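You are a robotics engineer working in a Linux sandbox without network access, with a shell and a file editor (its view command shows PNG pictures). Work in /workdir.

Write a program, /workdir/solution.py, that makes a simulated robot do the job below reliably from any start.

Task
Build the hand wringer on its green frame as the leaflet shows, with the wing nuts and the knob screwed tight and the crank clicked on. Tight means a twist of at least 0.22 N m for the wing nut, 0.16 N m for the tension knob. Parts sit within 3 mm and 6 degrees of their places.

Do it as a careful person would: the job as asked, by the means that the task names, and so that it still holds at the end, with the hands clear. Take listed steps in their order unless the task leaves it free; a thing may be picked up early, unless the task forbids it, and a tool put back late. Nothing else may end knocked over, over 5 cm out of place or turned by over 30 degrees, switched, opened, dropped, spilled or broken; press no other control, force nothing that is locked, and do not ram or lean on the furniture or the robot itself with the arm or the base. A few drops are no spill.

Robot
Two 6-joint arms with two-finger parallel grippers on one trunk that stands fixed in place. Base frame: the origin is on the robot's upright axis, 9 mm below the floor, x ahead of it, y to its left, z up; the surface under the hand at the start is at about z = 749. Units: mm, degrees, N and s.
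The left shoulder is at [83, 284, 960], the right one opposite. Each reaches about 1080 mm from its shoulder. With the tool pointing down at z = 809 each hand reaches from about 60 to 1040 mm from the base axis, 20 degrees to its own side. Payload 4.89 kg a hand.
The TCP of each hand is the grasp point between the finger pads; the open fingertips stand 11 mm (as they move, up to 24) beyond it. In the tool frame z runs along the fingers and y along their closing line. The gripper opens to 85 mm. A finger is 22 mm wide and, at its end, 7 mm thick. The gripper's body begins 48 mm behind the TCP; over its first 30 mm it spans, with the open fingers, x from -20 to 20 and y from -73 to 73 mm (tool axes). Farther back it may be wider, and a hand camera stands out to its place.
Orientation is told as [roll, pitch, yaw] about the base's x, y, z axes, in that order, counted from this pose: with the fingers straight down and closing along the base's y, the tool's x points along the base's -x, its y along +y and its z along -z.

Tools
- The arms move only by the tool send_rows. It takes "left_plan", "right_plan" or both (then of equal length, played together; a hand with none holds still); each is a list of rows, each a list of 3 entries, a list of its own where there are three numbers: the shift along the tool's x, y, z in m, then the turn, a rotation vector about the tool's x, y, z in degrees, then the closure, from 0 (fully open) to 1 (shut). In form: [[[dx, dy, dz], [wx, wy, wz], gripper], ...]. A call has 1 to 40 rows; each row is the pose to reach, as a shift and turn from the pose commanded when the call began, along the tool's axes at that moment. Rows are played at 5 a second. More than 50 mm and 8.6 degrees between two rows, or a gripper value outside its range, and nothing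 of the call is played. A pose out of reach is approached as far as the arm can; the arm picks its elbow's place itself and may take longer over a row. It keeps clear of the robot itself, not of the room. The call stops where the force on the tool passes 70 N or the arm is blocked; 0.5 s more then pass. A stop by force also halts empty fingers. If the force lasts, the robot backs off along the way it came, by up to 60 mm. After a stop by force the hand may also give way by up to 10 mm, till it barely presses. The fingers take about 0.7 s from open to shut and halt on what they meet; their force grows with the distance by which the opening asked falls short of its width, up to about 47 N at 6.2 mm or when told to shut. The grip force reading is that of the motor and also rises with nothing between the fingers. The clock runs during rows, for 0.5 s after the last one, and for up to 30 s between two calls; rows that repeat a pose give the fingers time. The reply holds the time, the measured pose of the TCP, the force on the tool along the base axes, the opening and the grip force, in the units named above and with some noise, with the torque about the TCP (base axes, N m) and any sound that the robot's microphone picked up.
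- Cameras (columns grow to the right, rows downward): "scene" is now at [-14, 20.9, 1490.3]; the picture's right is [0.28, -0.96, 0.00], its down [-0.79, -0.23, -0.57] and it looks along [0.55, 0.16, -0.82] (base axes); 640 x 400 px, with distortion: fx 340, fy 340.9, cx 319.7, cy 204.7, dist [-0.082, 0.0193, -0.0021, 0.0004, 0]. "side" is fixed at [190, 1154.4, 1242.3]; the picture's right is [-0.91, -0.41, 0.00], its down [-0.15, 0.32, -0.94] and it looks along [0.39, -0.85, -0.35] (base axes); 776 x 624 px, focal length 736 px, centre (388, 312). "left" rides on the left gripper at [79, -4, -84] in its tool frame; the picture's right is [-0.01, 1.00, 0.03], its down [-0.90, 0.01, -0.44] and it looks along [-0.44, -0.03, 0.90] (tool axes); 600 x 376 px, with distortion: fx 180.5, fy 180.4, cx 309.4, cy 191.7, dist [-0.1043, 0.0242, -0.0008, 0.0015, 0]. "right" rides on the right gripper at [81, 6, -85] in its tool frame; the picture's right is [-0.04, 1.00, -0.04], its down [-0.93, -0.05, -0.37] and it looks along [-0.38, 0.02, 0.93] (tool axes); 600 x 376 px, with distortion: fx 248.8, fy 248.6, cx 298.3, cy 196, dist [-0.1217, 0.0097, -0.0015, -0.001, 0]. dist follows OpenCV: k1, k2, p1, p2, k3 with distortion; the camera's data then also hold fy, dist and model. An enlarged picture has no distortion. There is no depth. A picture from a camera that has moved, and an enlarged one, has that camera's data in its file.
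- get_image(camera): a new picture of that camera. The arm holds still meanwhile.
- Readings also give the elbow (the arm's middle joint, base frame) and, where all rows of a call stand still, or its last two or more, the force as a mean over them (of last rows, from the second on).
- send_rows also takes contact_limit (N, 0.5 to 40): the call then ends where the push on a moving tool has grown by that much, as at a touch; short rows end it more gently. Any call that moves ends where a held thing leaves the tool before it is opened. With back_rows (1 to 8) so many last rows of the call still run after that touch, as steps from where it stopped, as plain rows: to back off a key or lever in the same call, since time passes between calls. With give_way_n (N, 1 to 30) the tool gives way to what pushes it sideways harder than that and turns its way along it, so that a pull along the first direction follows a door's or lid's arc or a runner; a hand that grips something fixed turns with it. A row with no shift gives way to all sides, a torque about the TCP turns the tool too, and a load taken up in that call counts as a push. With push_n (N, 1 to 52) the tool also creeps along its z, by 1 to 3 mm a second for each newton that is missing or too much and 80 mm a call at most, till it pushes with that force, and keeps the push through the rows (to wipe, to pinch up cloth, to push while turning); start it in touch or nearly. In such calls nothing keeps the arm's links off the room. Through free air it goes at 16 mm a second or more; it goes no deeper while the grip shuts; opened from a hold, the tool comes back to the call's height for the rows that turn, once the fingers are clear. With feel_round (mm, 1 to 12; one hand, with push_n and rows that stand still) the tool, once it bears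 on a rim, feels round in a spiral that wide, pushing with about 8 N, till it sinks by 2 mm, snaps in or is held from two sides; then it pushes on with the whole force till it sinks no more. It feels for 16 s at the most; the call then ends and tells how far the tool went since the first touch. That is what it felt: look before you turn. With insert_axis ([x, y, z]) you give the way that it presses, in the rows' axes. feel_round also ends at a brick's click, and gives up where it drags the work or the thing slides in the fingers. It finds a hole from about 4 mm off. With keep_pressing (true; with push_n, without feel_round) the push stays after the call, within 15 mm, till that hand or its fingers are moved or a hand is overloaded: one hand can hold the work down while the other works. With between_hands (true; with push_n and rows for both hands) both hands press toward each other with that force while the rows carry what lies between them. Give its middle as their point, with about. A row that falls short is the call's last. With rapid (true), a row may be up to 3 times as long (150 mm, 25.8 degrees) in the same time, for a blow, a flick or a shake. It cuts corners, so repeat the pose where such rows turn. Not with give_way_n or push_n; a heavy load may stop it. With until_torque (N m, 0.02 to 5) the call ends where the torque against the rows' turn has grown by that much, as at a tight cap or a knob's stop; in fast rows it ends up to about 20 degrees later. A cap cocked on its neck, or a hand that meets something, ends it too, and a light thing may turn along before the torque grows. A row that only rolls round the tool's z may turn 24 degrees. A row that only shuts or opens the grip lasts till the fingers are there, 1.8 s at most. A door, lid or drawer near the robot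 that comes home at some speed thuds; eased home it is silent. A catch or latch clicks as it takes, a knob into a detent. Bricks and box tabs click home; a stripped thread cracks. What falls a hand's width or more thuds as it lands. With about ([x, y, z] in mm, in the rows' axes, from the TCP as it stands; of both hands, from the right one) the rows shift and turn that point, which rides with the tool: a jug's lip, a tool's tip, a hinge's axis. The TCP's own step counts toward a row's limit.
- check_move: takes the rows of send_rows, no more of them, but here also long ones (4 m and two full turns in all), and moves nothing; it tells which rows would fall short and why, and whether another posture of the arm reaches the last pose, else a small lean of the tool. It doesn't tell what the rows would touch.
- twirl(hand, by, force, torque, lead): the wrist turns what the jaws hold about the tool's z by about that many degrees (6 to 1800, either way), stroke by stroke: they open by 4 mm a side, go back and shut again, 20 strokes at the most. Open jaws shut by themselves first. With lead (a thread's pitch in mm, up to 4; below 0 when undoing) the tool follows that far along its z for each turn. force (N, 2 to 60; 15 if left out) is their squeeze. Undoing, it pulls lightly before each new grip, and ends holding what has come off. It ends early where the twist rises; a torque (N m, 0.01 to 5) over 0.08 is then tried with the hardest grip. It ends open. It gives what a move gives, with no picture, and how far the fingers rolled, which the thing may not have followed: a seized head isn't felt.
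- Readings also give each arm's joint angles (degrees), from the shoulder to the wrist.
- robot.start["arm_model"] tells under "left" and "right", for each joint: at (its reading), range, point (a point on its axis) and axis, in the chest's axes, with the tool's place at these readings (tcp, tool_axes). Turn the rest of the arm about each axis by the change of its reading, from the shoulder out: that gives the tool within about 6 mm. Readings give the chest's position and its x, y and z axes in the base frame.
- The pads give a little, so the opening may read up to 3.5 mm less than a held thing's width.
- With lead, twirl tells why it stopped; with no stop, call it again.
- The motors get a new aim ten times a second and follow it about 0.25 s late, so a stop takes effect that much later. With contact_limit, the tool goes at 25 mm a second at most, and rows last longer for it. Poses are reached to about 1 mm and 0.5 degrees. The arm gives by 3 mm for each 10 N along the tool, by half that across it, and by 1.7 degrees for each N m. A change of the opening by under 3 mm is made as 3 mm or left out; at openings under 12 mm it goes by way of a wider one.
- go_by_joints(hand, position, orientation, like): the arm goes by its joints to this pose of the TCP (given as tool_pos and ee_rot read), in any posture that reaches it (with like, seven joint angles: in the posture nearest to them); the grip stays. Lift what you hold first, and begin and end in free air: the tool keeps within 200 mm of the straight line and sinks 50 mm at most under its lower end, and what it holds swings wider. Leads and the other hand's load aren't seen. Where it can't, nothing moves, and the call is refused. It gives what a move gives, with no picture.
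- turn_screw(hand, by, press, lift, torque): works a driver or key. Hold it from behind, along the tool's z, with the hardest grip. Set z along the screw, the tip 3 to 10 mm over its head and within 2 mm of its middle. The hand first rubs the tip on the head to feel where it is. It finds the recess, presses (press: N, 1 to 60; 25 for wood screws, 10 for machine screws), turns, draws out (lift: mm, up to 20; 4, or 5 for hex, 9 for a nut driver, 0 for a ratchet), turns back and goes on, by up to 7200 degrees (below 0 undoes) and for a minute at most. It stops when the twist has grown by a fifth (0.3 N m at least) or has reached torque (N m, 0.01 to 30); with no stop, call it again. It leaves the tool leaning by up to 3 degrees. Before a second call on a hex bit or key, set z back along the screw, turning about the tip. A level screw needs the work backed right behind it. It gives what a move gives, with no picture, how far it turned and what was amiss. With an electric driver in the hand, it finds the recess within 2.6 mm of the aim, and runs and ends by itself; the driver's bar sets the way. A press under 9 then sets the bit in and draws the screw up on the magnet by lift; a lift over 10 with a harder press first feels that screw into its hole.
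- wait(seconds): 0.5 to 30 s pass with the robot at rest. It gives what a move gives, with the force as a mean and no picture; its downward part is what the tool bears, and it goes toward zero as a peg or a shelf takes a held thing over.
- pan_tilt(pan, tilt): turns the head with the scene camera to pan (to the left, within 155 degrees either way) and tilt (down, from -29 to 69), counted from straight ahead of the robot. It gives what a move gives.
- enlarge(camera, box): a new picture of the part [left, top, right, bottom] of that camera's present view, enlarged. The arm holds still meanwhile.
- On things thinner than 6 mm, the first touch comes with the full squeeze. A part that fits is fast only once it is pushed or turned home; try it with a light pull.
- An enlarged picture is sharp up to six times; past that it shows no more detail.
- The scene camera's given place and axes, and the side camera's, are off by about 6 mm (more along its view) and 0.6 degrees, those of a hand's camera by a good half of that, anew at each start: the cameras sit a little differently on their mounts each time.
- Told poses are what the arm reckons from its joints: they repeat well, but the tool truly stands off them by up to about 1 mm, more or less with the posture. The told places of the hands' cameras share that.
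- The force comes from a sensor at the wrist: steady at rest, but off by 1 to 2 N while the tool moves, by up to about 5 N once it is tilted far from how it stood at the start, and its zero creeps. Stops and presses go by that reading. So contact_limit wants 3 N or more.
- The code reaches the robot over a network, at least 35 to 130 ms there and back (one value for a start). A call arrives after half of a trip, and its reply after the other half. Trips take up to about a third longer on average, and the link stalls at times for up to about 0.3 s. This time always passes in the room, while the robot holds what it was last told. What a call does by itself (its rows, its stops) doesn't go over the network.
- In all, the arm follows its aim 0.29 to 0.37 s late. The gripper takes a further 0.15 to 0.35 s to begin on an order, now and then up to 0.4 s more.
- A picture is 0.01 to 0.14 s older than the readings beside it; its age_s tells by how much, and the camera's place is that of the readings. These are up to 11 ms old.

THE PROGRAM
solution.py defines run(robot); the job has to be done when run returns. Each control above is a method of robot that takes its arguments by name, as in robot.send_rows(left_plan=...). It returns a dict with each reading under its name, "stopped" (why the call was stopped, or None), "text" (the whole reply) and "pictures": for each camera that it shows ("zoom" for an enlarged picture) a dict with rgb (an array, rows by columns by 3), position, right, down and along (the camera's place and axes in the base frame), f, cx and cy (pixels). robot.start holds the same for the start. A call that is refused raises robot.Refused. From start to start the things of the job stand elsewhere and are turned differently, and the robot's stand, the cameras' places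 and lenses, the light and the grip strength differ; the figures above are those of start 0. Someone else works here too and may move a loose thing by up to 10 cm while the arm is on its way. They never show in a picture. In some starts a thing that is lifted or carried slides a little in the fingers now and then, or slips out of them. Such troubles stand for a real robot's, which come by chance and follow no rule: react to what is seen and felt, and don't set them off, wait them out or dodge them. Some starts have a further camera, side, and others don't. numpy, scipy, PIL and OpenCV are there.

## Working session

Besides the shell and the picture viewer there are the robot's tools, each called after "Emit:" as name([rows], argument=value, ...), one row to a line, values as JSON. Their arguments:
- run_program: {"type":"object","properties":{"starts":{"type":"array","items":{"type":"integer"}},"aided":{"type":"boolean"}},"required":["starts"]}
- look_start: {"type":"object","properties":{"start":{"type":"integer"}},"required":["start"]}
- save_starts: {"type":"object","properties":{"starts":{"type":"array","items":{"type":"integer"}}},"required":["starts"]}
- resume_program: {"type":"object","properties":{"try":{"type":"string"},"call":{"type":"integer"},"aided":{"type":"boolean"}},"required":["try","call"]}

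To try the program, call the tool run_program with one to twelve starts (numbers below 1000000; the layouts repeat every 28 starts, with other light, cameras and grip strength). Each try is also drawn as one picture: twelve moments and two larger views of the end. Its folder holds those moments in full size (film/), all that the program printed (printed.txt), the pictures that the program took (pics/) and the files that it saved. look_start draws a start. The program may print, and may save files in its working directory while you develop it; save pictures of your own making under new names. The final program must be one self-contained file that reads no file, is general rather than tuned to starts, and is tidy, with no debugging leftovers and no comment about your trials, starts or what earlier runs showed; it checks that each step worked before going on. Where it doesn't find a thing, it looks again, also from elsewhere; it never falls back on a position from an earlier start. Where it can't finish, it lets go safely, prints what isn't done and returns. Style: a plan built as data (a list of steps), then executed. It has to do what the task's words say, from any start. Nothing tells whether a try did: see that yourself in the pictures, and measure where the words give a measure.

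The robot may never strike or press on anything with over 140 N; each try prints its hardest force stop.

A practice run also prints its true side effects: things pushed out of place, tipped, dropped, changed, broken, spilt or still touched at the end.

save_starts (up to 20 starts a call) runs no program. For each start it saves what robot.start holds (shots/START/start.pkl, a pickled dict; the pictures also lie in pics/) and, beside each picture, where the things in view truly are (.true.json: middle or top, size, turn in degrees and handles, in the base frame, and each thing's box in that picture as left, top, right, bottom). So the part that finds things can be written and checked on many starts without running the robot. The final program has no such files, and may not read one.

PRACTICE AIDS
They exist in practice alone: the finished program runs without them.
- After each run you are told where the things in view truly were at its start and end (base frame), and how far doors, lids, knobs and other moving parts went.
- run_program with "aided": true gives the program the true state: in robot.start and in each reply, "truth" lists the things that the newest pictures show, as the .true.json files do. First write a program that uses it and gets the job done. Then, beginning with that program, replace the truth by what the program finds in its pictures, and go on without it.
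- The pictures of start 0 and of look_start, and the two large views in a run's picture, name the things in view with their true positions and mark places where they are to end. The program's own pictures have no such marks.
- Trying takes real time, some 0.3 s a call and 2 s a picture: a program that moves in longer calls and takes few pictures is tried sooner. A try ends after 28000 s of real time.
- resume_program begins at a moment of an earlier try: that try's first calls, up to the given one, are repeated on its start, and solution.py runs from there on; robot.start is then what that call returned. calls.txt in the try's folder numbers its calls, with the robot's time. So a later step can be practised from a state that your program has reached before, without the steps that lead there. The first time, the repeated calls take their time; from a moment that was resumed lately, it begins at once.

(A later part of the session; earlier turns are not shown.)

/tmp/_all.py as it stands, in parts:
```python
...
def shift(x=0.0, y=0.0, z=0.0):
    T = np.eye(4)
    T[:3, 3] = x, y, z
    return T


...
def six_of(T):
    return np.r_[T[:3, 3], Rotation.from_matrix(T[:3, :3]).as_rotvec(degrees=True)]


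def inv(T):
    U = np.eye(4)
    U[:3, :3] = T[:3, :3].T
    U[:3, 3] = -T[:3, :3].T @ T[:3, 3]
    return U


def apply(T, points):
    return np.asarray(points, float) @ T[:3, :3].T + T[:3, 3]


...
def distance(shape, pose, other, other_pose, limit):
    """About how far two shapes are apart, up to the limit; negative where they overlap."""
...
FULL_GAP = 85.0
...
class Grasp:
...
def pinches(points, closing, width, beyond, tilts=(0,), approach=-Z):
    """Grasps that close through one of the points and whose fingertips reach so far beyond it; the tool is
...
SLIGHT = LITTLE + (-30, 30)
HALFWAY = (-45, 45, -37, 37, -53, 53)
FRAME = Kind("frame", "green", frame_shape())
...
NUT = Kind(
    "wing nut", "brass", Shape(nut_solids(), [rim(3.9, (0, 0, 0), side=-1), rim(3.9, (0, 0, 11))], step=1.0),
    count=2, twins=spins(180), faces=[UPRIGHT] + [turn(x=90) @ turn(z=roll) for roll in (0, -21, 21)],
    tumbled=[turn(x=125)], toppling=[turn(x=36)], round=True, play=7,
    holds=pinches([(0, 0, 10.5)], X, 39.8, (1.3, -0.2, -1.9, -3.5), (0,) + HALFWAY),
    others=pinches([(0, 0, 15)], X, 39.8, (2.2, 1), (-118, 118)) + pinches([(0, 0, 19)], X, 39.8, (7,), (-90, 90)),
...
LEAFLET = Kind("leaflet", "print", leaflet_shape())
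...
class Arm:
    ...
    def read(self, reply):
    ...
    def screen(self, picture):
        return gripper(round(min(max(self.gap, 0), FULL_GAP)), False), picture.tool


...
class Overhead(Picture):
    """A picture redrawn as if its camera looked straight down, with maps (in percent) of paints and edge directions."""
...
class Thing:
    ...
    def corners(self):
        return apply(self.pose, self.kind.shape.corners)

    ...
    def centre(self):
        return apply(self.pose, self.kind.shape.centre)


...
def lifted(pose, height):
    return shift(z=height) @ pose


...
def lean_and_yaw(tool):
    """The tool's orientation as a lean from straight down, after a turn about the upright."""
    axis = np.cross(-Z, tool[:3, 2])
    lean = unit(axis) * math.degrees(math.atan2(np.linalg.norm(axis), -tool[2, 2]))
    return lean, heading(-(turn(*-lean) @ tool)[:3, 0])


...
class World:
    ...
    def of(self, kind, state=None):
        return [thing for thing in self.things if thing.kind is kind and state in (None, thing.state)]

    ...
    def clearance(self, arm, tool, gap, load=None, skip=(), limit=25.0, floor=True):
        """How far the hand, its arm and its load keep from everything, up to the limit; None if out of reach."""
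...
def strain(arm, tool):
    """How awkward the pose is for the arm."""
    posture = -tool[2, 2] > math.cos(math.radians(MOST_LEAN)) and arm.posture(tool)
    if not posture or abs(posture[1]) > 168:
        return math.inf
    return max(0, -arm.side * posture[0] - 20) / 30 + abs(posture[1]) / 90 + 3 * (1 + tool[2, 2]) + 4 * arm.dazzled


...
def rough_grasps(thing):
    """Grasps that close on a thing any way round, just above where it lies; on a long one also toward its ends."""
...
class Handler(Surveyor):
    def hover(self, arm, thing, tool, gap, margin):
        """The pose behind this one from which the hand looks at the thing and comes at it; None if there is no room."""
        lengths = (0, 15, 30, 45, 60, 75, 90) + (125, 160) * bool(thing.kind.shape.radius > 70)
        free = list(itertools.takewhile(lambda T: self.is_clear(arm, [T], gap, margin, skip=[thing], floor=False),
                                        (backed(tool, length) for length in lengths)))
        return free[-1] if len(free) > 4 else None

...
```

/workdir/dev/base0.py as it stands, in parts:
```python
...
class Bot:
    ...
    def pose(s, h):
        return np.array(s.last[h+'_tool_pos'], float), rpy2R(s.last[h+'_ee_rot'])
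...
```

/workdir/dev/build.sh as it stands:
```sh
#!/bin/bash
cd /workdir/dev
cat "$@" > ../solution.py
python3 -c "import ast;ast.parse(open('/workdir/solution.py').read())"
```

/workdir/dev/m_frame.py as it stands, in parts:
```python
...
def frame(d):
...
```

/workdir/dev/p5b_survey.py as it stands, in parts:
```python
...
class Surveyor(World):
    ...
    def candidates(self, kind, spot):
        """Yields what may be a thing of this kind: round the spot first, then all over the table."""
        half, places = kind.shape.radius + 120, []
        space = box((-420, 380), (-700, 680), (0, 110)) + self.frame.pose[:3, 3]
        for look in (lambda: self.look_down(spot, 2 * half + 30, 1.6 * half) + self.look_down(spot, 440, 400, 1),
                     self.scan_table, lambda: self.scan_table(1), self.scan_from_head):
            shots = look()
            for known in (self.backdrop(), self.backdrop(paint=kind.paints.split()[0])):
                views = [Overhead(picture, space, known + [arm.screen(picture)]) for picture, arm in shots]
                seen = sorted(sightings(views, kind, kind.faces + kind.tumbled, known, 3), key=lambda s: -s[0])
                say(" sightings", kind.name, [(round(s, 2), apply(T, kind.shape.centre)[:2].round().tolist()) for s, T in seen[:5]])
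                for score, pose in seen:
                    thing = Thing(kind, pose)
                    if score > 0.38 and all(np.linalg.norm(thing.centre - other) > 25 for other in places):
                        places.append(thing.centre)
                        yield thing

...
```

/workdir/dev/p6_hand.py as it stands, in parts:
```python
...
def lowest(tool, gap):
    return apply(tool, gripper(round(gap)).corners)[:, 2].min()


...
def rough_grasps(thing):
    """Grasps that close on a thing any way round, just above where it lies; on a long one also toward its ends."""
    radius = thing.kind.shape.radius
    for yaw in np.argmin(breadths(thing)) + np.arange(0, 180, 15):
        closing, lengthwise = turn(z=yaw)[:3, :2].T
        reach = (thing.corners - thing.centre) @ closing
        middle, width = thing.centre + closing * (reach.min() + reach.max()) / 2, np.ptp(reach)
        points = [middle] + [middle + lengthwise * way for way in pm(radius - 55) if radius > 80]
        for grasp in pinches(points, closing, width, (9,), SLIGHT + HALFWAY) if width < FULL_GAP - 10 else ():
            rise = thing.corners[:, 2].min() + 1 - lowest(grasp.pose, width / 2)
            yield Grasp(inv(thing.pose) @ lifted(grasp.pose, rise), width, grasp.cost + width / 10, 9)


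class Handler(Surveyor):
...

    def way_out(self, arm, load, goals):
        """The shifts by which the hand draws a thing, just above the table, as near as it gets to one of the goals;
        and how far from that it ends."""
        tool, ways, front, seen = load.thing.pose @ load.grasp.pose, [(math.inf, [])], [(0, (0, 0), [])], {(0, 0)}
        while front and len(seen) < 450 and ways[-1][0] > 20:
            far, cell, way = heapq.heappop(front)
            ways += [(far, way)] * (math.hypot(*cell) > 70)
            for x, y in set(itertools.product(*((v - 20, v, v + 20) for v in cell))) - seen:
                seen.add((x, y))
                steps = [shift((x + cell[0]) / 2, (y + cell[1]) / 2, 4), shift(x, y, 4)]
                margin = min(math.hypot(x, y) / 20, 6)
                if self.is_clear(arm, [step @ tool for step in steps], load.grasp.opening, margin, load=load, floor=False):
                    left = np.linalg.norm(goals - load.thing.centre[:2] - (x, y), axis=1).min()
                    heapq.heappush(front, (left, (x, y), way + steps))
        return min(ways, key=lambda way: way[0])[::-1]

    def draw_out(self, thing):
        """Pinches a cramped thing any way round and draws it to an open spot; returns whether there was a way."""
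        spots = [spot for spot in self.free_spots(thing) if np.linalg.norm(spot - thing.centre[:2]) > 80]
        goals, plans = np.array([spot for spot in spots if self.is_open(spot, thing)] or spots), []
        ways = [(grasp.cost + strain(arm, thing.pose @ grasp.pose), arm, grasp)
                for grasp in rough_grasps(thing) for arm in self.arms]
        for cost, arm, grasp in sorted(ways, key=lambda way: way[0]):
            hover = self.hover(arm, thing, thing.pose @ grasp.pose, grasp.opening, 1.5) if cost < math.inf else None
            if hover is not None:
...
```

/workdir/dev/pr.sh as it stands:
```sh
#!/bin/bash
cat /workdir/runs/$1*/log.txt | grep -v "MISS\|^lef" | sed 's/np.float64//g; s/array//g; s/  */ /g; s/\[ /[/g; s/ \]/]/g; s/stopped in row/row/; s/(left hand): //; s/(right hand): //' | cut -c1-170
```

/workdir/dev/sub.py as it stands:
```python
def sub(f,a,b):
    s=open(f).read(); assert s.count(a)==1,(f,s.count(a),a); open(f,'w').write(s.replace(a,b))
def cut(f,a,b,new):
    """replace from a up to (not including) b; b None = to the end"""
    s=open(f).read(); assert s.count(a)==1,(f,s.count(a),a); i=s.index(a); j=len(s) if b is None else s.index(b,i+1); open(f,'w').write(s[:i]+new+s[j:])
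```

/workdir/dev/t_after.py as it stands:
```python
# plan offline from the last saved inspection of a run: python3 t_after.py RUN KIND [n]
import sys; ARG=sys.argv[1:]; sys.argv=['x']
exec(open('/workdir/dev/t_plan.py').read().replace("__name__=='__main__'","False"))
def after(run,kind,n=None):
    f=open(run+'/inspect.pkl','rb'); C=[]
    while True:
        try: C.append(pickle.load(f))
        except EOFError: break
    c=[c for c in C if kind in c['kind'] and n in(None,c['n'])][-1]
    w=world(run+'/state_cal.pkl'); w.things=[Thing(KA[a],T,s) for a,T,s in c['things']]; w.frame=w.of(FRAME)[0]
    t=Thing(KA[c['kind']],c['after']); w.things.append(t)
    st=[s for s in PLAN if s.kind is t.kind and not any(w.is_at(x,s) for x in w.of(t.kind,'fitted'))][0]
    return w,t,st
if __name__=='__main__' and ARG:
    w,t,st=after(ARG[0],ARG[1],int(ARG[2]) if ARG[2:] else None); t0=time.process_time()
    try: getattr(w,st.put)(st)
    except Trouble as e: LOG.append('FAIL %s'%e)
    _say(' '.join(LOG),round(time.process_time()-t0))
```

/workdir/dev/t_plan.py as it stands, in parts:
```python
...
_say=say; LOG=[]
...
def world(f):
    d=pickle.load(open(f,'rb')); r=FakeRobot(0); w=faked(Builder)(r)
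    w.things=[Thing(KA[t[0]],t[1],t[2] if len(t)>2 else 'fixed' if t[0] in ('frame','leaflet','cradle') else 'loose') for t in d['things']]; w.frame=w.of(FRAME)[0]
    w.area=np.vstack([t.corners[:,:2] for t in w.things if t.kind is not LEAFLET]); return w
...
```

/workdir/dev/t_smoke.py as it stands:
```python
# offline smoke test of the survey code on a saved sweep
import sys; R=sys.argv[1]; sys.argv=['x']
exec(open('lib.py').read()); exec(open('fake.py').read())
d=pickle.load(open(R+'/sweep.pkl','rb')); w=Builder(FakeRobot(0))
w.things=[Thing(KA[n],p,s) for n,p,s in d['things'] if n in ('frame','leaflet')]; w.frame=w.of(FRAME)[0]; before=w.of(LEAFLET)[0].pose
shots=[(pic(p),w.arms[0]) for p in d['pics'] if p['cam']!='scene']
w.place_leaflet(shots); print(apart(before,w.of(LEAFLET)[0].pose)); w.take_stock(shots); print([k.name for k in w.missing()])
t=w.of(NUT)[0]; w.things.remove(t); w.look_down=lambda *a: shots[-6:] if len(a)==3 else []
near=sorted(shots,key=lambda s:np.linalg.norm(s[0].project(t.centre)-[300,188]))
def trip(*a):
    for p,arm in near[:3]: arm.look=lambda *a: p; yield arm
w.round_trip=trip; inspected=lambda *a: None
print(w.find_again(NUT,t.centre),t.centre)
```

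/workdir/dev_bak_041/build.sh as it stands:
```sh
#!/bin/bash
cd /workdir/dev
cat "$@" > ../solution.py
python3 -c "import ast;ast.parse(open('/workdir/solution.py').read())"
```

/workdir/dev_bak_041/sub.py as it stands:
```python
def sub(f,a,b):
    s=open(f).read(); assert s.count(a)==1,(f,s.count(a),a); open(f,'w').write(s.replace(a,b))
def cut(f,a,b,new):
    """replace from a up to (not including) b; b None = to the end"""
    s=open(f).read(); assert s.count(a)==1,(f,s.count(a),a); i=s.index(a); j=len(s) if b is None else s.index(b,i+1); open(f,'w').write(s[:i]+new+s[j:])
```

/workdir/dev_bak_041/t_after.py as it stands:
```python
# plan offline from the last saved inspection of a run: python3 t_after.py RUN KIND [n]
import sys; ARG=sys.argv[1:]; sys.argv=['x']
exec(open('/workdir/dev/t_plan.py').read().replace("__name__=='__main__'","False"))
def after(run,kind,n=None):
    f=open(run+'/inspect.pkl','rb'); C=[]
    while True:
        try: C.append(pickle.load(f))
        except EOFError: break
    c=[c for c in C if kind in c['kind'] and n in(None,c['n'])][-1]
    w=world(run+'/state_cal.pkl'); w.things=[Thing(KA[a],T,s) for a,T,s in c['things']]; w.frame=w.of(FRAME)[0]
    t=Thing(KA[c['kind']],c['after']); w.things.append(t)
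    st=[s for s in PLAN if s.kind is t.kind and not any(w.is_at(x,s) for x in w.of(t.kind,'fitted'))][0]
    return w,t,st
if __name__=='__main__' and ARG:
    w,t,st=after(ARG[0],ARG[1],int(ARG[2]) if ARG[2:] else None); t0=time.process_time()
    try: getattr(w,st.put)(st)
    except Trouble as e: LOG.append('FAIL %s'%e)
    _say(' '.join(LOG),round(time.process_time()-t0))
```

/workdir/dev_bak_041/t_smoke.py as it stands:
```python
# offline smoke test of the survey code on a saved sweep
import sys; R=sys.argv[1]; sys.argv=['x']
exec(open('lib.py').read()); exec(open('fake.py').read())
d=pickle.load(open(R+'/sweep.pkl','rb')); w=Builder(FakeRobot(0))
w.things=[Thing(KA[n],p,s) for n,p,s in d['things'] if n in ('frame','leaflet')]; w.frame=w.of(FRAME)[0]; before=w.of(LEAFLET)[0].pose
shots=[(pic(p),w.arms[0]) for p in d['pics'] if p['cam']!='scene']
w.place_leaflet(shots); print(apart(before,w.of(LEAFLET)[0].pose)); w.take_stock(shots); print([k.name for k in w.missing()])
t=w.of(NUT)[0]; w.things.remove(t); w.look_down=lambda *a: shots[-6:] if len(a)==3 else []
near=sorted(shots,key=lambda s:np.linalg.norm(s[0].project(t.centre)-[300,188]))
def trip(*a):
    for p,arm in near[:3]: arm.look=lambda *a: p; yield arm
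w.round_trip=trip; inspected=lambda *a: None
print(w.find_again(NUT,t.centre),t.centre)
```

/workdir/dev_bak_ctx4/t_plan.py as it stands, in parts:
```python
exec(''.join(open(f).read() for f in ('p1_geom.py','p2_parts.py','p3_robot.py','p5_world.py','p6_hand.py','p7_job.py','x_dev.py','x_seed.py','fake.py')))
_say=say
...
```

```bash
cd /workdir/dev && PYTHONPATH=. python3 - <<'E'
from sub import *
sub('p5b_survey.py',"views = [Overhead(picture, space, known + [arm.screen(picture)]) for picture, arm in shots]",
"views = [Overhead(picture, space, known + ([arm.screen(picture)] if arm else [])) for picture, arm in shots]")
E
cat t_plan.py | head -70; cat t_draw.py; ls ../runs/047_start273 | head -40; ls ../runs/047_start273/pics | sed -n 1,400p | grep -E "^(38[0-9]|39[0-9])"
```

```text
# offline planning test: python3 t_plan.py sweep.pkl...
exec(open('/workdir/dev/lib.py').read()); exec(open('/workdir/dev/fake.py').read())
_say=say; LOG=[]
def say(*a):
    if a[0]=='==': LOG.append('%s:%s%.0f'%(a[1].split()[0][:5],a[2][0],a[3])+('@%d'%a[5] if len(a)>5 and a[5] else '')+('/%d'%a[4] if 'board' in a[1] else ''))
    if a[0]=='draw out': LOG.append('(DRAW%s%d,%.1f,%d)'%(a[2][0],a[3],a[4],a[5]))
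    if a[0]=='relay': LOG.append('(R%s%s)'%(a[2][0],'' if a[7][2]>.99 else a[7].round(1)))
def dbg(*a): pass
Arm.look=lambda *a: None
World.screens=lambda *a: []
def refine(v,s,pose,*a): return pose,1
KA={k.name:k for k in globals().values() if isinstance(k,Kind)}
def world(f):
    d=pickle.load(open(f,'rb')); r=FakeRobot(0); w=faked(Builder)(r)
    w.things=[Thing(KA[t[0]],t[1],t[2] if len(t)>2 else 'fixed' if t[0] in ('frame','leaflet','cradle') else 'loose') for t in d['things']]; w.frame=w.of(FRAME)[0]
    w.area=np.vstack([t.corners[:,:2] for t in w.things if t.kind is not LEAFLET]); return w
if __name__=='__main__':
  for f in sys.argv[1:]:
    w=world(f); LOG.clear(); t0=time.process_time()
    for step in PLAN:
        t=time.process_time()
        try:
            getattr(w,step.put)(step)
            if step.secure=='tighten':
                a,pa=w.way_over([t for t in w.of(step.kind,'fitted') if w.is_at(t,step)][0],w.arms); w.go(a,pa[0],53); w.go(a,pa[1]); LOG.append('T%s%.0f'%(a.name[0],np.linalg.norm(lean_and_yaw(pa[2])[0])))
            if step.secure and step.secure!='tighten': getattr(w,step.secure)(step,[t for t in w.of(step.kind,'fitted') if w.is_at(t,step)][0])
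        except (Trouble,ValueError,IndexError) as e:
            LOG.append('FAIL[%s: %s]'%(step.kind.name,e))
            for a in w.arms: a.load=None
        t=time.process_time()-t
        if t>8: LOG.append('cpu%d'%t)
    _say(f.split('/')[-2],[k.name for k in w.missing()],' '.join(LOG),'|',round(time.process_time()-t0),w.robot.rows)
# offline: nuts rolled at random places near the frame; count moves
exec(open('/workdir/dev/t_plan.py').read().split("if __name__")[0])
rng=np.random.default_rng(int(sys.argv[2])); f=sys.argv[1]
for trial in range(int(sys.argv[3])):
    w=world(f); n=w.of(NUT,'loose')[0]; LOG.clear()
    for t in w.of(NUT,'loose')[1:]: w.things.remove(t)
    while trial:
        p=w.frame.pose[:2,3]+rng.uniform((-130,-200),(190,230))
        n.pose=shift(*p,w.table)@turn(z=rng.uniform(0,360))@NUT.faces[2]
        if all(distance(NUT.shape,n.pose,t.kind.shape,t.pose,5)>=5 for t in w.things if t is not n): break
    step=[s for s in PLAN if s.kind is NUT and not any(w.is_at(t,s) for t in w.of(NUT,'fitted'))][0]
    at=(n.centre-w.frame.centre)[:2].round(); t0=time.process_time()
    try: w.start(step)
    except Trouble as e: LOG.append('FAIL %s'%e)
    _say(at,' '.join(LOG),round(time.process_time()-t0))
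calls.txt
cases.pkl
d041_locate_drip_pan.jpg
d045_locate_drip_pan.jpg
d048_held_drip_pan.jpg
d050_held_drip_pan.jpg
d056_seated_drip_pan.jpg
d058_locate_pale_bearing_block.jpg
d076_inspect_pale_bearing_block.jpg
d078_locate_pale_bearing_block.jpg
d082_locate_pale_bearing_block.jpg
d085_held_pale_bearing_block.jpg
d090_seated_pale_bearing_block.jpg
d092_locate_pale_bearing_block.jpg
d096_locate_pale_bearing_block.jpg
d099_held_pale_bearing_block.jpg
d104_seated_pale_bearing_block.jpg
d106_locate_grey_roller.jpg
d110_locate_grey_roller.jpg
d113_held_grey_roller.jpg
d115_held_grey_roller.jpg
d121_seated_grey_roller.jpg
d123_locate_white_roller.jpg
d127_locate_white_roller.jpg
d130_held_white_roller.jpg
d132_held_white_roller.jpg
d137_seated_white_roller.jpg
d139_locate_dark_bearing_block.jpg
d143_locate_dark_bearing_block.jpg
d146_held_dark_bearing_block.jpg
d151_seated_dark_bearing_block.jpg
d153_locate_dark_bearing_block.jpg
d157_locate_dark_bearing_block.jpg
d160_held_dark_bearing_block.jpg
d166_locate_dark_bearing_block.jpg
d168_locate_dark_bearing_block.jpg
d172_locate_dark_bearing_block.jpg
d175_held_dark_bearing_block.jpg
d180_seated_dark_bearing_block.jpg
d182_locate_coil_spring.jpg
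391_zoom.json
391_zoom.png
```

```bash
cd /workdir/dev && cat p3_robot.py
```

```text
# ---------------------------------------------------------------- the arms and cameras

class Trouble(Exception):
    """Something did not go as it should; the step looks again and retries."""


class Missing(Trouble):
    """A part is nowhere to be seen."""


DOWN = turn(y=180)
SCATTER = np.diag([0.3, 0.3, 0.3, 0.2, 0.2, 0.2]) ** 2


def upright_tool(x, y, z, yaw=0.0):
    return shift(x, y, z) @ turn(z=yaw) @ DOWN


def between(A, B, length=40.0, angle=7.5):
    """Poses in even steps from A (left out) to B."""
    d = six_of(inv(A) @ B)
    n = max(1, math.ceil(np.linalg.norm(d[:3]) / length), math.ceil(np.linalg.norm(d[3:]) / angle))
    return [A @ motion(d * k / n) for k in range(1, n + 1)]


def enlarged(robot, camera, view, points, margin):
    """An enlarged picture of the part of the view that holds the points."""
    near = np.atleast_2d(points)
    near = near[(near - view.pose[:3, 3]) @ view.pose[:3, 2] > 25]
    size = np.array([view.width, view.height], float)
    uv = np.clip(view.project(near), 0, size) if len(near) else np.array([[0, 0], size])
    pad = margin * view.scale(near.mean(0)) if len(near) else 0
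    half = size / 2 * np.clip(((np.ptp(uv, axis=0) + 2 * pad) / size).max(), 1 / 6, 1)
    if half[0] > 0.42 * size[0]:
        return robot.get_image(camera=camera)["pictures"][camera]
    middle = np.clip((uv.min(0) + uv.max(0)) / 2, half, size - half)
    return robot.enlarge(camera=camera, box=[int(v) for v in np.r_[middle - half, middle + half]])["pictures"]["zoom"]


class Arm:
    def __init__(self, robot, name):
        self.robot, self.name = robot, name
        self.side = 1 if name == "left" else -1
        model = robot.start["arm_model"][name]
        point, axis = np.array(model["point"]) + robot.start["chest position"], np.array(model["axis"])
        across, wrist = axis[1], point[6] + axis[6] * ((point[5] - point[6]) @ axis[6])
        self.shoulder = np.r_[point[0, :2], point[1, 2]]
        self.upper, self.fore, self.knuckle = (np.linalg.norm(np.cross(b - a, across)) for a, b in
                                               ((point[1], point[3]), (point[3], point[4]), (point[4], wrist)))
        self.offset = (wrist - point[0]) @ across
        self.hand = np.linalg.norm(np.array(model["tcp"]) + robot.start["chest position"] - wrist)
        self.sense = -np.sign(axis[6] @ (np.array(model["tcp"]) + robot.start["chest position"] - wrist))
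        self.closure, self.load = 0.0, None
        self.barred = []          # places beyond which the wrist did not get
        self.leeway = 0           # by how much it may go beyond what is easy for it
        self.read(robot.start)
        self.aim, self.doubt = self.pose, 0.05 * SCATTER
        self.view = Picture(robot.start["pictures"][name])
        self.dazzled = (self.view.rgb.max(2) > 250).mean() > 0.3      # its camera shows outlines, but no true colours
        self.told_mount = inv(self.pose) @ self.view.pose
        self.mount = self.told_mount.copy()

    def read(self, reply):
        self.pose = shift(*reply[self.name + "_tool_pos"])
        self.pose[:3, :3] = Rotation.from_euler("xyz", reply[self.name + "_ee_rot"], degrees=True).as_matrix() @ DOWN[:3, :3]
        self.gap = reply[self.name + "_finger_gap"]
        self.force = np.array(reply[self.name + "_contact_force"])
        self.torque = np.array(reply[self.name + "_wrist_torque"])
        self.spin = self.sense * reply[self.name + "_joint angles"][-1]
        self.reply = reply
        return reply

    def posture(self, tool):
        """For a pose of the tool: the arm's heading, the wrist's spin and points along the arm's last links,
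        or None where the arm cannot take it with ease."""
        z = tool[:3, 2]
        wrist = tool[:3, 3] - self.hand * z
        span = wrist - self.shoulder
        if math.hypot(*span[:2]) < abs(self.offset) + 60 or (wrist[0] < 230 - self.leeway and abs(wrist[1]) < 300) \
                or any(np.linalg.norm(wrist - point) < 45 - self.leeway for point in self.barred):
            return None
        course = math.atan2(span[1], span[0]) - math.asin(self.offset / math.hypot(*span[:2]))
        ahead = np.array([math.cos(course), math.sin(course), 0])
        across = np.array([-ahead[1], ahead[0], 0])
        if abs(z @ across) > 0.93 + self.leeway / 3000:
            return None
        link = unit(np.cross(z, across))
        knuckle = wrist - self.knuckle * link
        r, h = (knuckle - self.shoulder) @ ahead, knuckle[2] - self.shoulder[2]
        cosine = (r * r + h * h - self.upper ** 2 - self.fore ** 2) / (2 * self.upper * self.fore)
        if not -0.88 - self.leeway / 3000 < cosine < 0.975 + min(self.leeway, 45) / 3000:
            return None
        bend = math.acos(cosine)
        lean = math.atan2(r, h) - math.atan2(self.fore * math.sin(bend), self.upper + self.fore * cosine)
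        pitch = math.degrees(lean + bend + math.atan2(link[2], link @ ahead))
        spin = math.degrees(math.atan2(-np.cross(link, tool[:3, 0]) @ -z, -link @ tool[:3, 0]))
        if not -55 < pitch < 262:
            return None
        elbow = self.shoulder + self.upper * (math.sin(lean) * ahead + math.cos(lean) * Z)
        forearm = knuckle - self.offset * across
        outward = -np.sign(self.offset) * across
        links = ((wrist + 45 * z, wrist - 20 * z), (wrist, knuckle - 20 * link),
                 (knuckle, forearm + 25 * outward), (forearm, elbow))
        links = np.vstack([np.linspace(a, b, 2 + int(np.linalg.norm(a - b) / 35)) for a, b in links])
        if np.linalg.norm(links[:, :2] - self.shoulder[:2] * [1, -1], axis=1).min() < 300 - self.leeway:
            return None
        return math.degrees(course), spin, links

    def reckon(self, aim, doubt=0.0, at_rest=True):
        """Rows count from the commanded pose, which is not told: it is tracked, and drawn toward the measured one."""
        step = inv(self.aim) @ aim
        carry = np.kron(np.eye(2), step[:3, :3].T)
        carry[:3, 3:] = step[:3, :3].T @ np.cross(np.radians(step[:3, 3]), np.eye(3))
        self.aim, self.doubt = aim, carry @ self.doubt @ carry.T + (doubt + 0.003) * SCATTER
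        miss = six_of(inv(aim) @ self.pose)
        if np.linalg.norm(miss[:3]) > 12: say("  MISS", self.robot._n, miss, at_rest, self.force, self.reply[self.name + "_joint angles"])      # dev
        if at_rest and np.linalg.norm(self.force[:2]) < 4 and abs(self.force[2]) < 9:
            if miss @ np.linalg.solve(self.doubt + SCATTER, miss) > 40:
                self.doubt += 20 * SCATTER
            gain = self.doubt @ np.linalg.inv(self.doubt + SCATTER)
            self.aim, self.doubt = aim @ motion(gain @ miss), self.doubt - gain @ self.doubt

    def halted(self, expected):
        """Whether the last call stopped early, as it might. Any other stop is trouble, and so is a load that is gone."""
        stopped = self.reply["stopped"] or ""
        if self.load and (self.gap < self.load.gap - 4 or "left the tool" in stopped):
            say("  SLIP", self.robot._n, stopped[:60], self.gap, self.load.gap, self.pose[:3, 3], self.pose[:3, 3] - self.load.thing.centre)      # dev
            raise Trouble("the %s slipped from the fingers" % self.load.thing.kind.name)
        if stopped and not expected:
            raise Trouble(stopped)
        return bool(stopped)

    def follow(self, poses, gap=None, settle=0, **stops):
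        """Plays the poses, as rows; returns whether one of the stops ended them."""
        if gap is not None:
            self.closure = float(np.clip(1 - gap / FULL_GAP, 0, 1))
        poses = list(poses) + [poses[-1]] * settle
        while poses:
            back, rows = inv(self.aim), []
            for pose in poses[:40]:
                d = six_of(back @ pose)
                if np.linalg.norm(d[3:]) > 165:
                    break
                rows.append([(d[:3] / 1000).tolist(), d[3:].tolist(), self.closure])
            if self.read(self.robot.send_rows(**{self.name + "_plan": rows}, **stops))["stopped"]:
                line = [T for a, b in zip([self.aim] + poses, poses[:len(rows)]) for T in between(a, b, 0.5, 0.5)]
                self.reckon(min(line, key=lambda T: sum(apart(T, self.pose))), 2)
            else:
                self.reckon(poses[len(rows) - 1], at_rest=len(rows) == len(poses))
            if self.halted(stops):
                return True
            if sum(apart(self.pose, poses[len(rows) - 1])) > 40:
                self.barred.append(self.pose[:3, 3] - self.hand * self.pose[:3, 2])
                self.reckon(self.pose, 2)
                raise Trouble("the %s arm fell short" % self.name)
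            poses = poses[len(rows):]
            if poses:
                poses = between(self.aim, poses[0], 48, 8.4) + poses[1:]
        return False

    def move(self, goal, length=40.0, angle=7.5, **options):
        return self.follow(between(self.aim, goal, length, angle), **options)

    def settle_at(self, goal):
        """Goes gently to a nearby pose, exactly if it is in free air."""
        for _ in range(3):
            if self.move(goal, 5, 2, settle=1, contact_limit=12) or apart(self.pose, goal)[0] < 0.7:
                break

    def feel_to(self, goal, limit=6.0, length=3.0):
        """Goes straight to the pose, slowly; returns whether the tool met something on the way."""
        return self.move(goal, length, 1.5, contact_limit=limit)

    def roll(self, angle, step=22.5, pitch=0.0, **stops):
        """Turns the tool about its own axis, along a thread of that pitch; returns whether a stop ended the turn."""
        count = max(1, math.ceil(abs(angle) / step))
        for turns in np.array_split(np.full(count, angle / count), math.ceil(count / 40)):
            before = self.spin
            rows = [[[0, 0, pitch * a / 360e3], [0, 0, a], self.closure] for a in turns.cumsum().tolist()]
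            stopped = self.read(self.robot.send_rows(**{self.name + "_plan": rows}, **stops))["stopped"]
            done = before - self.spin if stopped else turns.sum()
            self.reckon(self.aim @ shift(z=pitch * done / 360) @ turn(z=done), 2 if stopped else 0)
            if self.halted(stops):
                return True
        return False

    def retreat(self, length=50):
        """Draws the hand back along its fingers, as far as the arm goes with ease."""
        poses = between(self.aim, self.aim @ shift(z=-length), 15)
        self.follow(poses[:2] + list(itertools.takewhile(self.posture, poses[2:])), settle=1)

    def set_gap(self, gap):
        self.follow([self.aim], gap)

    def look(self, points, margin=12.0):
        self.view.pose = self.pose @ self.mount
        data = enlarged(self.robot, self.name, self.view, points, margin)
        tool = camera_pose(data) @ inv(self.told_mount)
        return Picture(data, tool @ self.mount, tool)

    def screen(self, picture):
        return gripper(round(min(max(self.gap, 0), FULL_GAP)), False), picture.tool
```

```bash
cd /workdir/dev && ls ../runs/047_start273 | grep -E "^d(38|39|40)"; cat > t_273.py <<'E'
import sys; sys.argv=['x']
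exec(open('/workdir/dev/t_after.py').read().replace("__name__=='__main__' and ARG","False").replace("ARG=sys.argv[1:]","ARG=[]"))
w,t,st=after('../runs/047_start273','nut')
_say('frame',six_of(w.frame.pose),'nut in frame',apply(inv(w.frame.pose),t.centre), 'dist', distance(NUT.shape,t.pose,FRAME.shape,w.frame.pose,10), t.corners[:,2].min()-w.table, t.corners[:,2].max()-w.table)
_say('leaflet',six_of(w.of(LEAFLET)[0].pose))
n=h=0
for g in rough_grasps(t):
    for a in w.arms:
        if strain(a,t.pose@g.pose)<math.inf:
            n+=1
            for up in (0,4,8,10):
                T=lifted(t.pose@g.pose,up)
                if w.hover(a,t,T,g.opening,1.5) is not None:
                    _say(a.name,up,g.width,lean_and_yaw(T)); break
_say(n)
E
python3 t_273.py | head -50
```

```text
d381_locate_wing_nut.jpg
frame [699.41 242.32 748.16   0.     0.    -4.18] nut in frame [ 55.94 -44.05  13.57] dist 0.3 -0.29 27.63
leaflet [ 860.02 -104.79  750.53    0.18   -0.01   -2.92]
left 8 40.66 (array([-15.64,  33.53,   0.  ]), 24.99999999999999)
left 8 40.66 (array([-15.64,  33.53,   0.  ]), -155.0)
left 4 34.27 (array([-43.42,  30.4 ,   0.  ]), -124.99999999999999)
330
```

```bash
cd /workdir/dev && PYTHONPATH=. python3 - <<'E'
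from sub import *
sub('p6_hand.py','''        for grasp in pinches(points, closing, width, (9,), SLIGHT + HALFWAY) if width < FULL_GAP - 10 else ():
            rise = thing.corners[:, 2].min() + 1 - lowest(grasp.pose, width / 2)
            yield Grasp(inv(thing.pose) @ lifted(grasp.pose, rise), width, grasp.cost + width / 10, 9)
''','''        for grasp in pinches(points, closing, width, (9,), SLIGHT + HALFWAY) if width < FULL_GAP - 10 else ():
            rise = thing.corners[:, 2].min() - lowest(grasp.pose, width / 2)
            for height in np.arange(1, min(np.ptp(thing.corners[:, 2]) / 2, 10), 4):
                yield Grasp(inv(thing.pose) @ lifted(grasp.pose, rise + height), width, grasp.cost + width / 10 + height, 9)
''')
cut('p6_hand.py','    def way_out(self','    def draw_out(self','''    def way_out(self, arm, load, goals):
        """The shifts by which the hand draws a thing, just above what it lies on and with as much room as it finds,
        as near as it gets to one of the goals; and how far from that it ends."""
        thing, tool = load.thing, load.thing.pose @ load.grasp.pose
        height = 14 if distance(thing.kind.shape, thing.pose, FRAME.shape, self.frame.pose, 3) < 3 else 4
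        ways, front, seen = [(math.inf, [])], [(0, math.inf, (0, 0), [shift(z=height)])], {(0, 0)}
        while front and len(seen) < 450 and ways[-1][0] > 20:
            _, far, cell, way = heapq.heappop(front)
            ways += [(far, way + [shift(*cell, 3)])] * (math.hypot(*cell) > 70)
            for x, y in set(itertools.product(*((v - 20, v, v + 20) for v in cell))) - seen:
                seen.add((x, y))
                steps = [shift((x + cell[0]) / 2, (y + cell[1]) / 2, height), shift(x, y, height)]
                room = min(self.clearance(arm, step @ tool, load.grasp.width, load, limit=20, floor=False) or 0 for step in steps)
                if room >= min(math.hypot(x, y) / 20, 6):
                    left = np.linalg.norm(goals - thing.centre[:2] - (x, y), axis=1).min()
                    heapq.heappush(front, (left + 600 / room, left, (x, y), way + steps))
        return min(ways, key=lambda way: way[0])[::-1]

''')
E
./build.sh $(cat PARTS) x_dev.py; cat fake.py; time python3 t_after.py ../runs/047_start273 nut; ./pr.sh 047_start5033 | grep -E "draw|relay|==" | head -30
```

```text
# offline stand-in: perfect motion, no pictures; used to test planning only
class FakeRobot:
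    Refused=type('Refused',(Exception,),{})
    def __init__(s,n):
        s.start=pickle.load(open(f'/workdir/shots/{n}/start.pkl','rb')); s.state=dict(s.start); s.rows=0; s.calls=0; s.w=None; s._n=0
        s.T={}
        for a in ('left','right'):
            T=shift(*s.start[a+'_tool_pos']); T[:3,:3]=Rotation.from_euler('xyz',s.start[a+'_ee_rot'],degrees=True).as_matrix()@DOWN[:3,:3]; s.T[a]=T
    def send_rows(s,left_plan=None,right_plan=None,**k):
        s.calls+=1
        for a,rows in (('left',left_plan),('right',right_plan)):
            if not rows: continue
            assert len(rows)<=40
            P=[np.eye(4)]+[motion(np.r_[np.array(r[0])*1000,r[1]]) for r in rows]
            for A,B in zip(P,P[1:]):
                d,an=apart(A,B); d6=six_of(inv(A)@B)
                assert d<=50.01 and (an<=8.6 or (d<.5 and an<=24 and np.linalg.norm(d6[3:5])<.3)),(d,an)
            s.rows+=len(rows); s.T[a]=s.T[a]@P[-1]
            s.state[a+'_tool_pos']=list(s.T[a][:3,3]); s.state[a+'_ee_rot']=list(Rotation.from_matrix((s.T[a]@inv(DOWN))[:3,:3]).as_euler('xyz',degrees=True))
            s.state[a+'_finger_gap']=max(85*(1-rows[-1][2]),getattr(s,'width',0))
        s.state['stopped']='touch' if k.get('contact_limit') and getattr(s,'touch',0) else None
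        return dict(s.state)
    def wait(s,**k): return dict(s.state)
def faked(cls):
    class F(cls):
        def locate(s,arm,thing,*a): return True
        def pick(s,arm,thing,grasp): s.robot.width=grasp.width; super().pick(arm,thing,grasp)
        def measure_load(s,arm,also=()): return type('P',(),{'tool':np.eye(4)})
        def sight(s,arm,points): return s.frame.pose
        def sits(s,arm,thing,seat): thing.pose=seat; return True
        def stands(s,*a): return True
        def let_go(s,*a): s.robot.width=0; super().let_go(*a)
        def set_down(s,arm,rest):
            t=arm.load.thing; super().set_down(arm,rest)
            if any(np.allclose(rest[2,:3],f[2,:3]) for f in t.kind.toppling): t.pose=shift(*rest[:2,3],s.table)@turn(z=heading(rest[:3,1])-90)@t.kind.faces[0]
        def draw_out(s,thing): s.drawn=thing; s.robot.width=5; return super().draw_out(thing)
        def find_again(s,*a):
            t=getattr(s,'drawn',None); s.drawn=None
            if t and t not in s.things: t.state='loose'; t.pose=lifted(t.pose,-4); s.things.append(t); return True
            return False
        def press_on(s,step,thing):
            seat = s.frame.pose @ step.seat
            s.prod(thing, apply(seat, [(0, -31, 0)]), seat[:3, 1] * [1, 1, 0])
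    return F
(DRAWl40,15.5,42) wing:l2 36
== drip pan left 0.0 release at 0.0
== pale bearing block left 0.0 release at 74
== pale bearing block left 0.0 release at 74
draw out pale bearing block left 23.11 4.31 10 5.48 [-100. -40.]
relay pale bearing block left 36 13.0 4.0 [519.77 73.31 748.25] [0. 0. 1.]
== pale bearing block left 4.0 release at 18
== grey roller left 1.0 release at 0.0
== white roller left 1.0 release at 0.0
== dark bearing block left 0.0 release at 14
relay dark bearing block left 36 13.0 1.0 [579.77 253.31 748.25] [0. 0. 1.]
== dark bearing block left 0.0 release at 12
== coil spring left 0.0 release at 0.0
== coil spring left 1.0 release at 0.0
== pressure bar left 0.0 release at 0.0
== gear guard left 0.0 release at 0.0
== top bridge left 0.0 release at 0.0
relay wing nut right 39.8 13.0 6.0 [579.77 43.96 757.25] [0. 1. 0.]
relay wing nut right 39.8 13.0 4.53 [579.77 33.31 748.25] [0. 0. 1.]
== wing nut left 0.0 (([0., -0., 0.]), 25.84073516115213)
draw out wing nut left 32.8 5.28 40 17.74 [-160. 280.]
relay wing nut left 39.8 13.0 6.0 [599.77 473.31 748.25] [0. 0. 1.]
== wing nut left 0.0 (([0., -0., 0.]), 5.840735161152115)
== tension knob left 2.47 (([10.1 , -35.59, 0.]), 15.840735161152116)
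== feed board right 0.0 22
== feed board left 0.0 22
== crank right 0.0 [0.92 -121.66 82.76 0.1 5.66 -0.]
real	0m20.013s
user	0m37.427s
sys	0m0.124s
```

```bash
cd /workdir/dev && grep -n "def case" -A12 x_dev.py; cat > t_273.py <<'E'
import sys; sys.argv=['x']
exec(open('/workdir/dev/t_after.py').read().replace("__name__=='__main__' and ARG","False").replace("ARG=sys.argv[1:]","ARG=[]"))
w,t,st=after('../runs/047_start273','nut')
w0=world('../runs/047_start273/state_cal.pkl')
t.pose=min(w0.of(NUT),key=lambda n:np.linalg.norm(n.centre-t.centre)).pose
_say(t.centre, apply(inv(w.frame.pose),t.centre))
orig=w.way_out
def way_out(arm,load,goals):
    t0=time.process_time()
    steps,far=orig(arm,load,goals)
    _say(far,time.process_time()-t0)
    for s in steps[::2]:
        _say(s[:3,3],apply(inv(w.frame.pose)@s,t.centre).round(),w.clearance(arm,s@t.pose@load.grasp.pose,load.grasp.width,load,floor=False), distance(NUT.shape,s@t.pose,FRAME.shape,w.frame.pose,40))
    return steps,far
w.way_out=way_out
w.draw_out(t)
E
python3 t_273.py | head -70
```

```text
15:def case(what,w,arm,p,thing,before,after):
16-    dbg(what+' '+thing.kind.name,p,[(thing.kind.shape,after)])
17-    with open('cases.pkl','ab') as f: pickle.dump(dict(what=what,n=w.robot._n,arm=arm.name,gap=arm.gap,cam=p.pose,tool=p.tool,kind=thing.kind.name,before=before,after=after,truth=w.robot._truth,things=[(t.kind.name,t.pose,t.state) for t in w.things if t is not thing]),f)
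18-def draw(p, items, scale=1, rot=True):
19-    im=cv2.resize(p.rgb,None,fx=scale,fy=scale,interpolation=cv2.INTER_CUBIC).copy()
20-    for shape,T in items:
21-        idx,uv,n,o=shown_edges(p,shape,inv(p.pose)@T,most=1500)
22-        for q,oo in zip(uv,o):
23-            q=(q+0.5)*scale-0.5
24-            cv2.circle(im,(int(q[0]*16),int(q[1]*16)),10,(255,0,255) if oo else (0,255,255),-1,cv2.LINE_AA,4)
25-    return np.ascontiguousarray(im[::-1,::-1] if rot else im)
26-_n=[0]
27-def dbg(name,p,items=()):
[775.4  203.45 756.64] [ 78.62 -33.23   8.48]
18.23 0.72
[0. 0. 4.] [ 79. -33.  12.] 9.63 15.27
[20. 20.  4.] [ 97. -12.  12.] 22.14 32.57
[20. 40.  4.] [96.  8. 12.] 12.82 31.45
[40. 60.  4.] [114.  30.  12.] 22.72 40
[40. 80.  4.] [113.  49.  12.] 21.26 40
[ 40. 100.   4.] [111.  69.  12.] 19.81 40
[ 40. 120.   4.] [110.  89.  12.] 19.49 40
[ 40. 140.   4.] [108. 109.  12.] 25.0 40
[ 40. 160.   4.] [107. 129.  12.] 24.93 39.7
[ 40. 180.   4.] [105. 149.  12.] 25.0 38.67
[ 40. 200.   4.] [104. 169.  12.] 25.0 37.64
[ 20. 220.   4.] [ 83. 188.  12.] 14.28 29.13
[  0. 240.   4.] [ 61. 206.  12.] 25.0 40
[-20. 260.   4.] [ 40. 225.  12.] 25.0 40
[-40. 260.   4.] [ 20. 223.  12.] 21.42 40
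[-60. 280.   4.] [ -2. 242.  12.] 25.0 40
[-80. 280.   4.] [-22. 240.  12.] 22.17 40
[-100.  280.    4.] [-42. 239.  12.] 25.0 40
[-120.  280.    4.] [-61. 237.  12.] 25.0 40
[-140.  280.    4.] [-81. 236.  12.] 25.0 40
[-160.  280.    4.] [-101.  234.   12.] 25.0 40
```

```bash
cd /workdir/dev && ls ../runs/047_start273/*.pkl; (timeout 550 python3 t_draw.py ../runs/047_start273/state_12.pkl 1 14 > /tmp/draw.txt 2>&1 &) ; timeout 500 python3 t_smoke.py ../runs/031_start204 2>&1 | tail -5; timeout 300 python3 t_plan.py ../runs/037_start230/state_cal.pkl; cat /tmp/draw.txt
```

```text
../runs/047_start273/cases.pkl
../runs/047_start273/inspect.pkl
../runs/047_start273/state_10.pkl
../runs/047_start273/state_11.pkl
../runs/047_start273/state_12.pkl
../runs/047_start273/state_13.pkl
../runs/047_start273/state_14.pkl
../runs/047_start273/state_15.pkl
../runs/047_start273/state_16.pkl
../runs/047_start273/state_17.pkl
../runs/047_start273/state_18.pkl
../runs/047_start273/state_6.pkl
../runs/047_start273/state_7.pkl
../runs/047_start273/state_8.pkl
../runs/047_start273/state_9.pkl
../runs/047_start273/state_cal.pkl
../runs/047_start273/sweep.pkl
[]
 sightings wing nut [(np.float64(0.67), [445.0, 346.0]), (np.float64(0.14), [778.0, 618.0]), (np.float64(0.14), [778.0, 618.0]), (np.float64(0.14), [779.0, 618.0]), (np.float64(0.12), [661.0, 541.0])]
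  best pose [(48, np.float64(0.86), np.float64(0.63), [0.3, 1.0, -0.0]), (54, np.float64(0.81), np.float64(0.65), [-0.0, 1.0, -0.0]), (54, np.float64(0.81), np.float64(0.65), [-0.0, 1.0, -0.0]), (59, np.float64(0.86), np.float64(0.65), [-0.2, 1.0, 0.0]), (57, np.float64(0.84), np.float64(0.65), [-0.1, 1.0, -0.0])]
 inspect wing nut 0.86 0.65 [445.83 345.76 757.2 ] [-0.19  0.98  0.  ] 
True [444.93 345.77 757.58]
037_start230 [] drip:l0 pale:l4@20 pale:l2@74 grey:l1 white:l1 dark:l0@14 dark:r0@12 coil:l1 coil:r0 press:r0 gear:l0 top:l0 wing:l4 Tl0 wing:r4 Tl0 tensi:r2 Tl0 feed:l0/22 feed:l0/22 crank:r0 | 38 2113
[ -92. -209.] (Rr[0. 1. 0.]) wing:l4 3
[172. -81.] (Rl) wing:l0 4
[134. -39.] (DRAWl21,4.1,30) (DRAWr21,3.1,22) (Rl) wing:l0 16
[-122.  109.] (Rl) (Rl) wing:l0 4
[177.  96.] (Rl) wing:l0 3
[117.  48.] (DRAWl21,4.1,34) (DRAWl21,3.1,64) (Rl) wing:l0 17
[-118.   12.] (Rl[0. 1. 0.]) wing:l4 2
[-111.   61.] (Rl) wing:l0 3
[ 121. -133.] (Rr[0.  0.6 0.8]) wing:l0 3
[ -70. -180.] (Rr) wing:l0 2
[145. 162.] (Rl) wing:l0 3
[ -43. -212.] (Rl) wing:l0 2
[ 99. 144.] (Rl[0. 1. 0.]) (Rl[0.  0.6 0.8]) wing:l0 3
[-62.  60.] (Rr) wing:l0 3
```

```bash
cd /workdir/dev && ./build.sh $(cat PARTS) x_dev.py && python3 strip.py /tmp/final.py
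```

```text
unknown set()
unused set() set()
2386 lines; over 140: []
```

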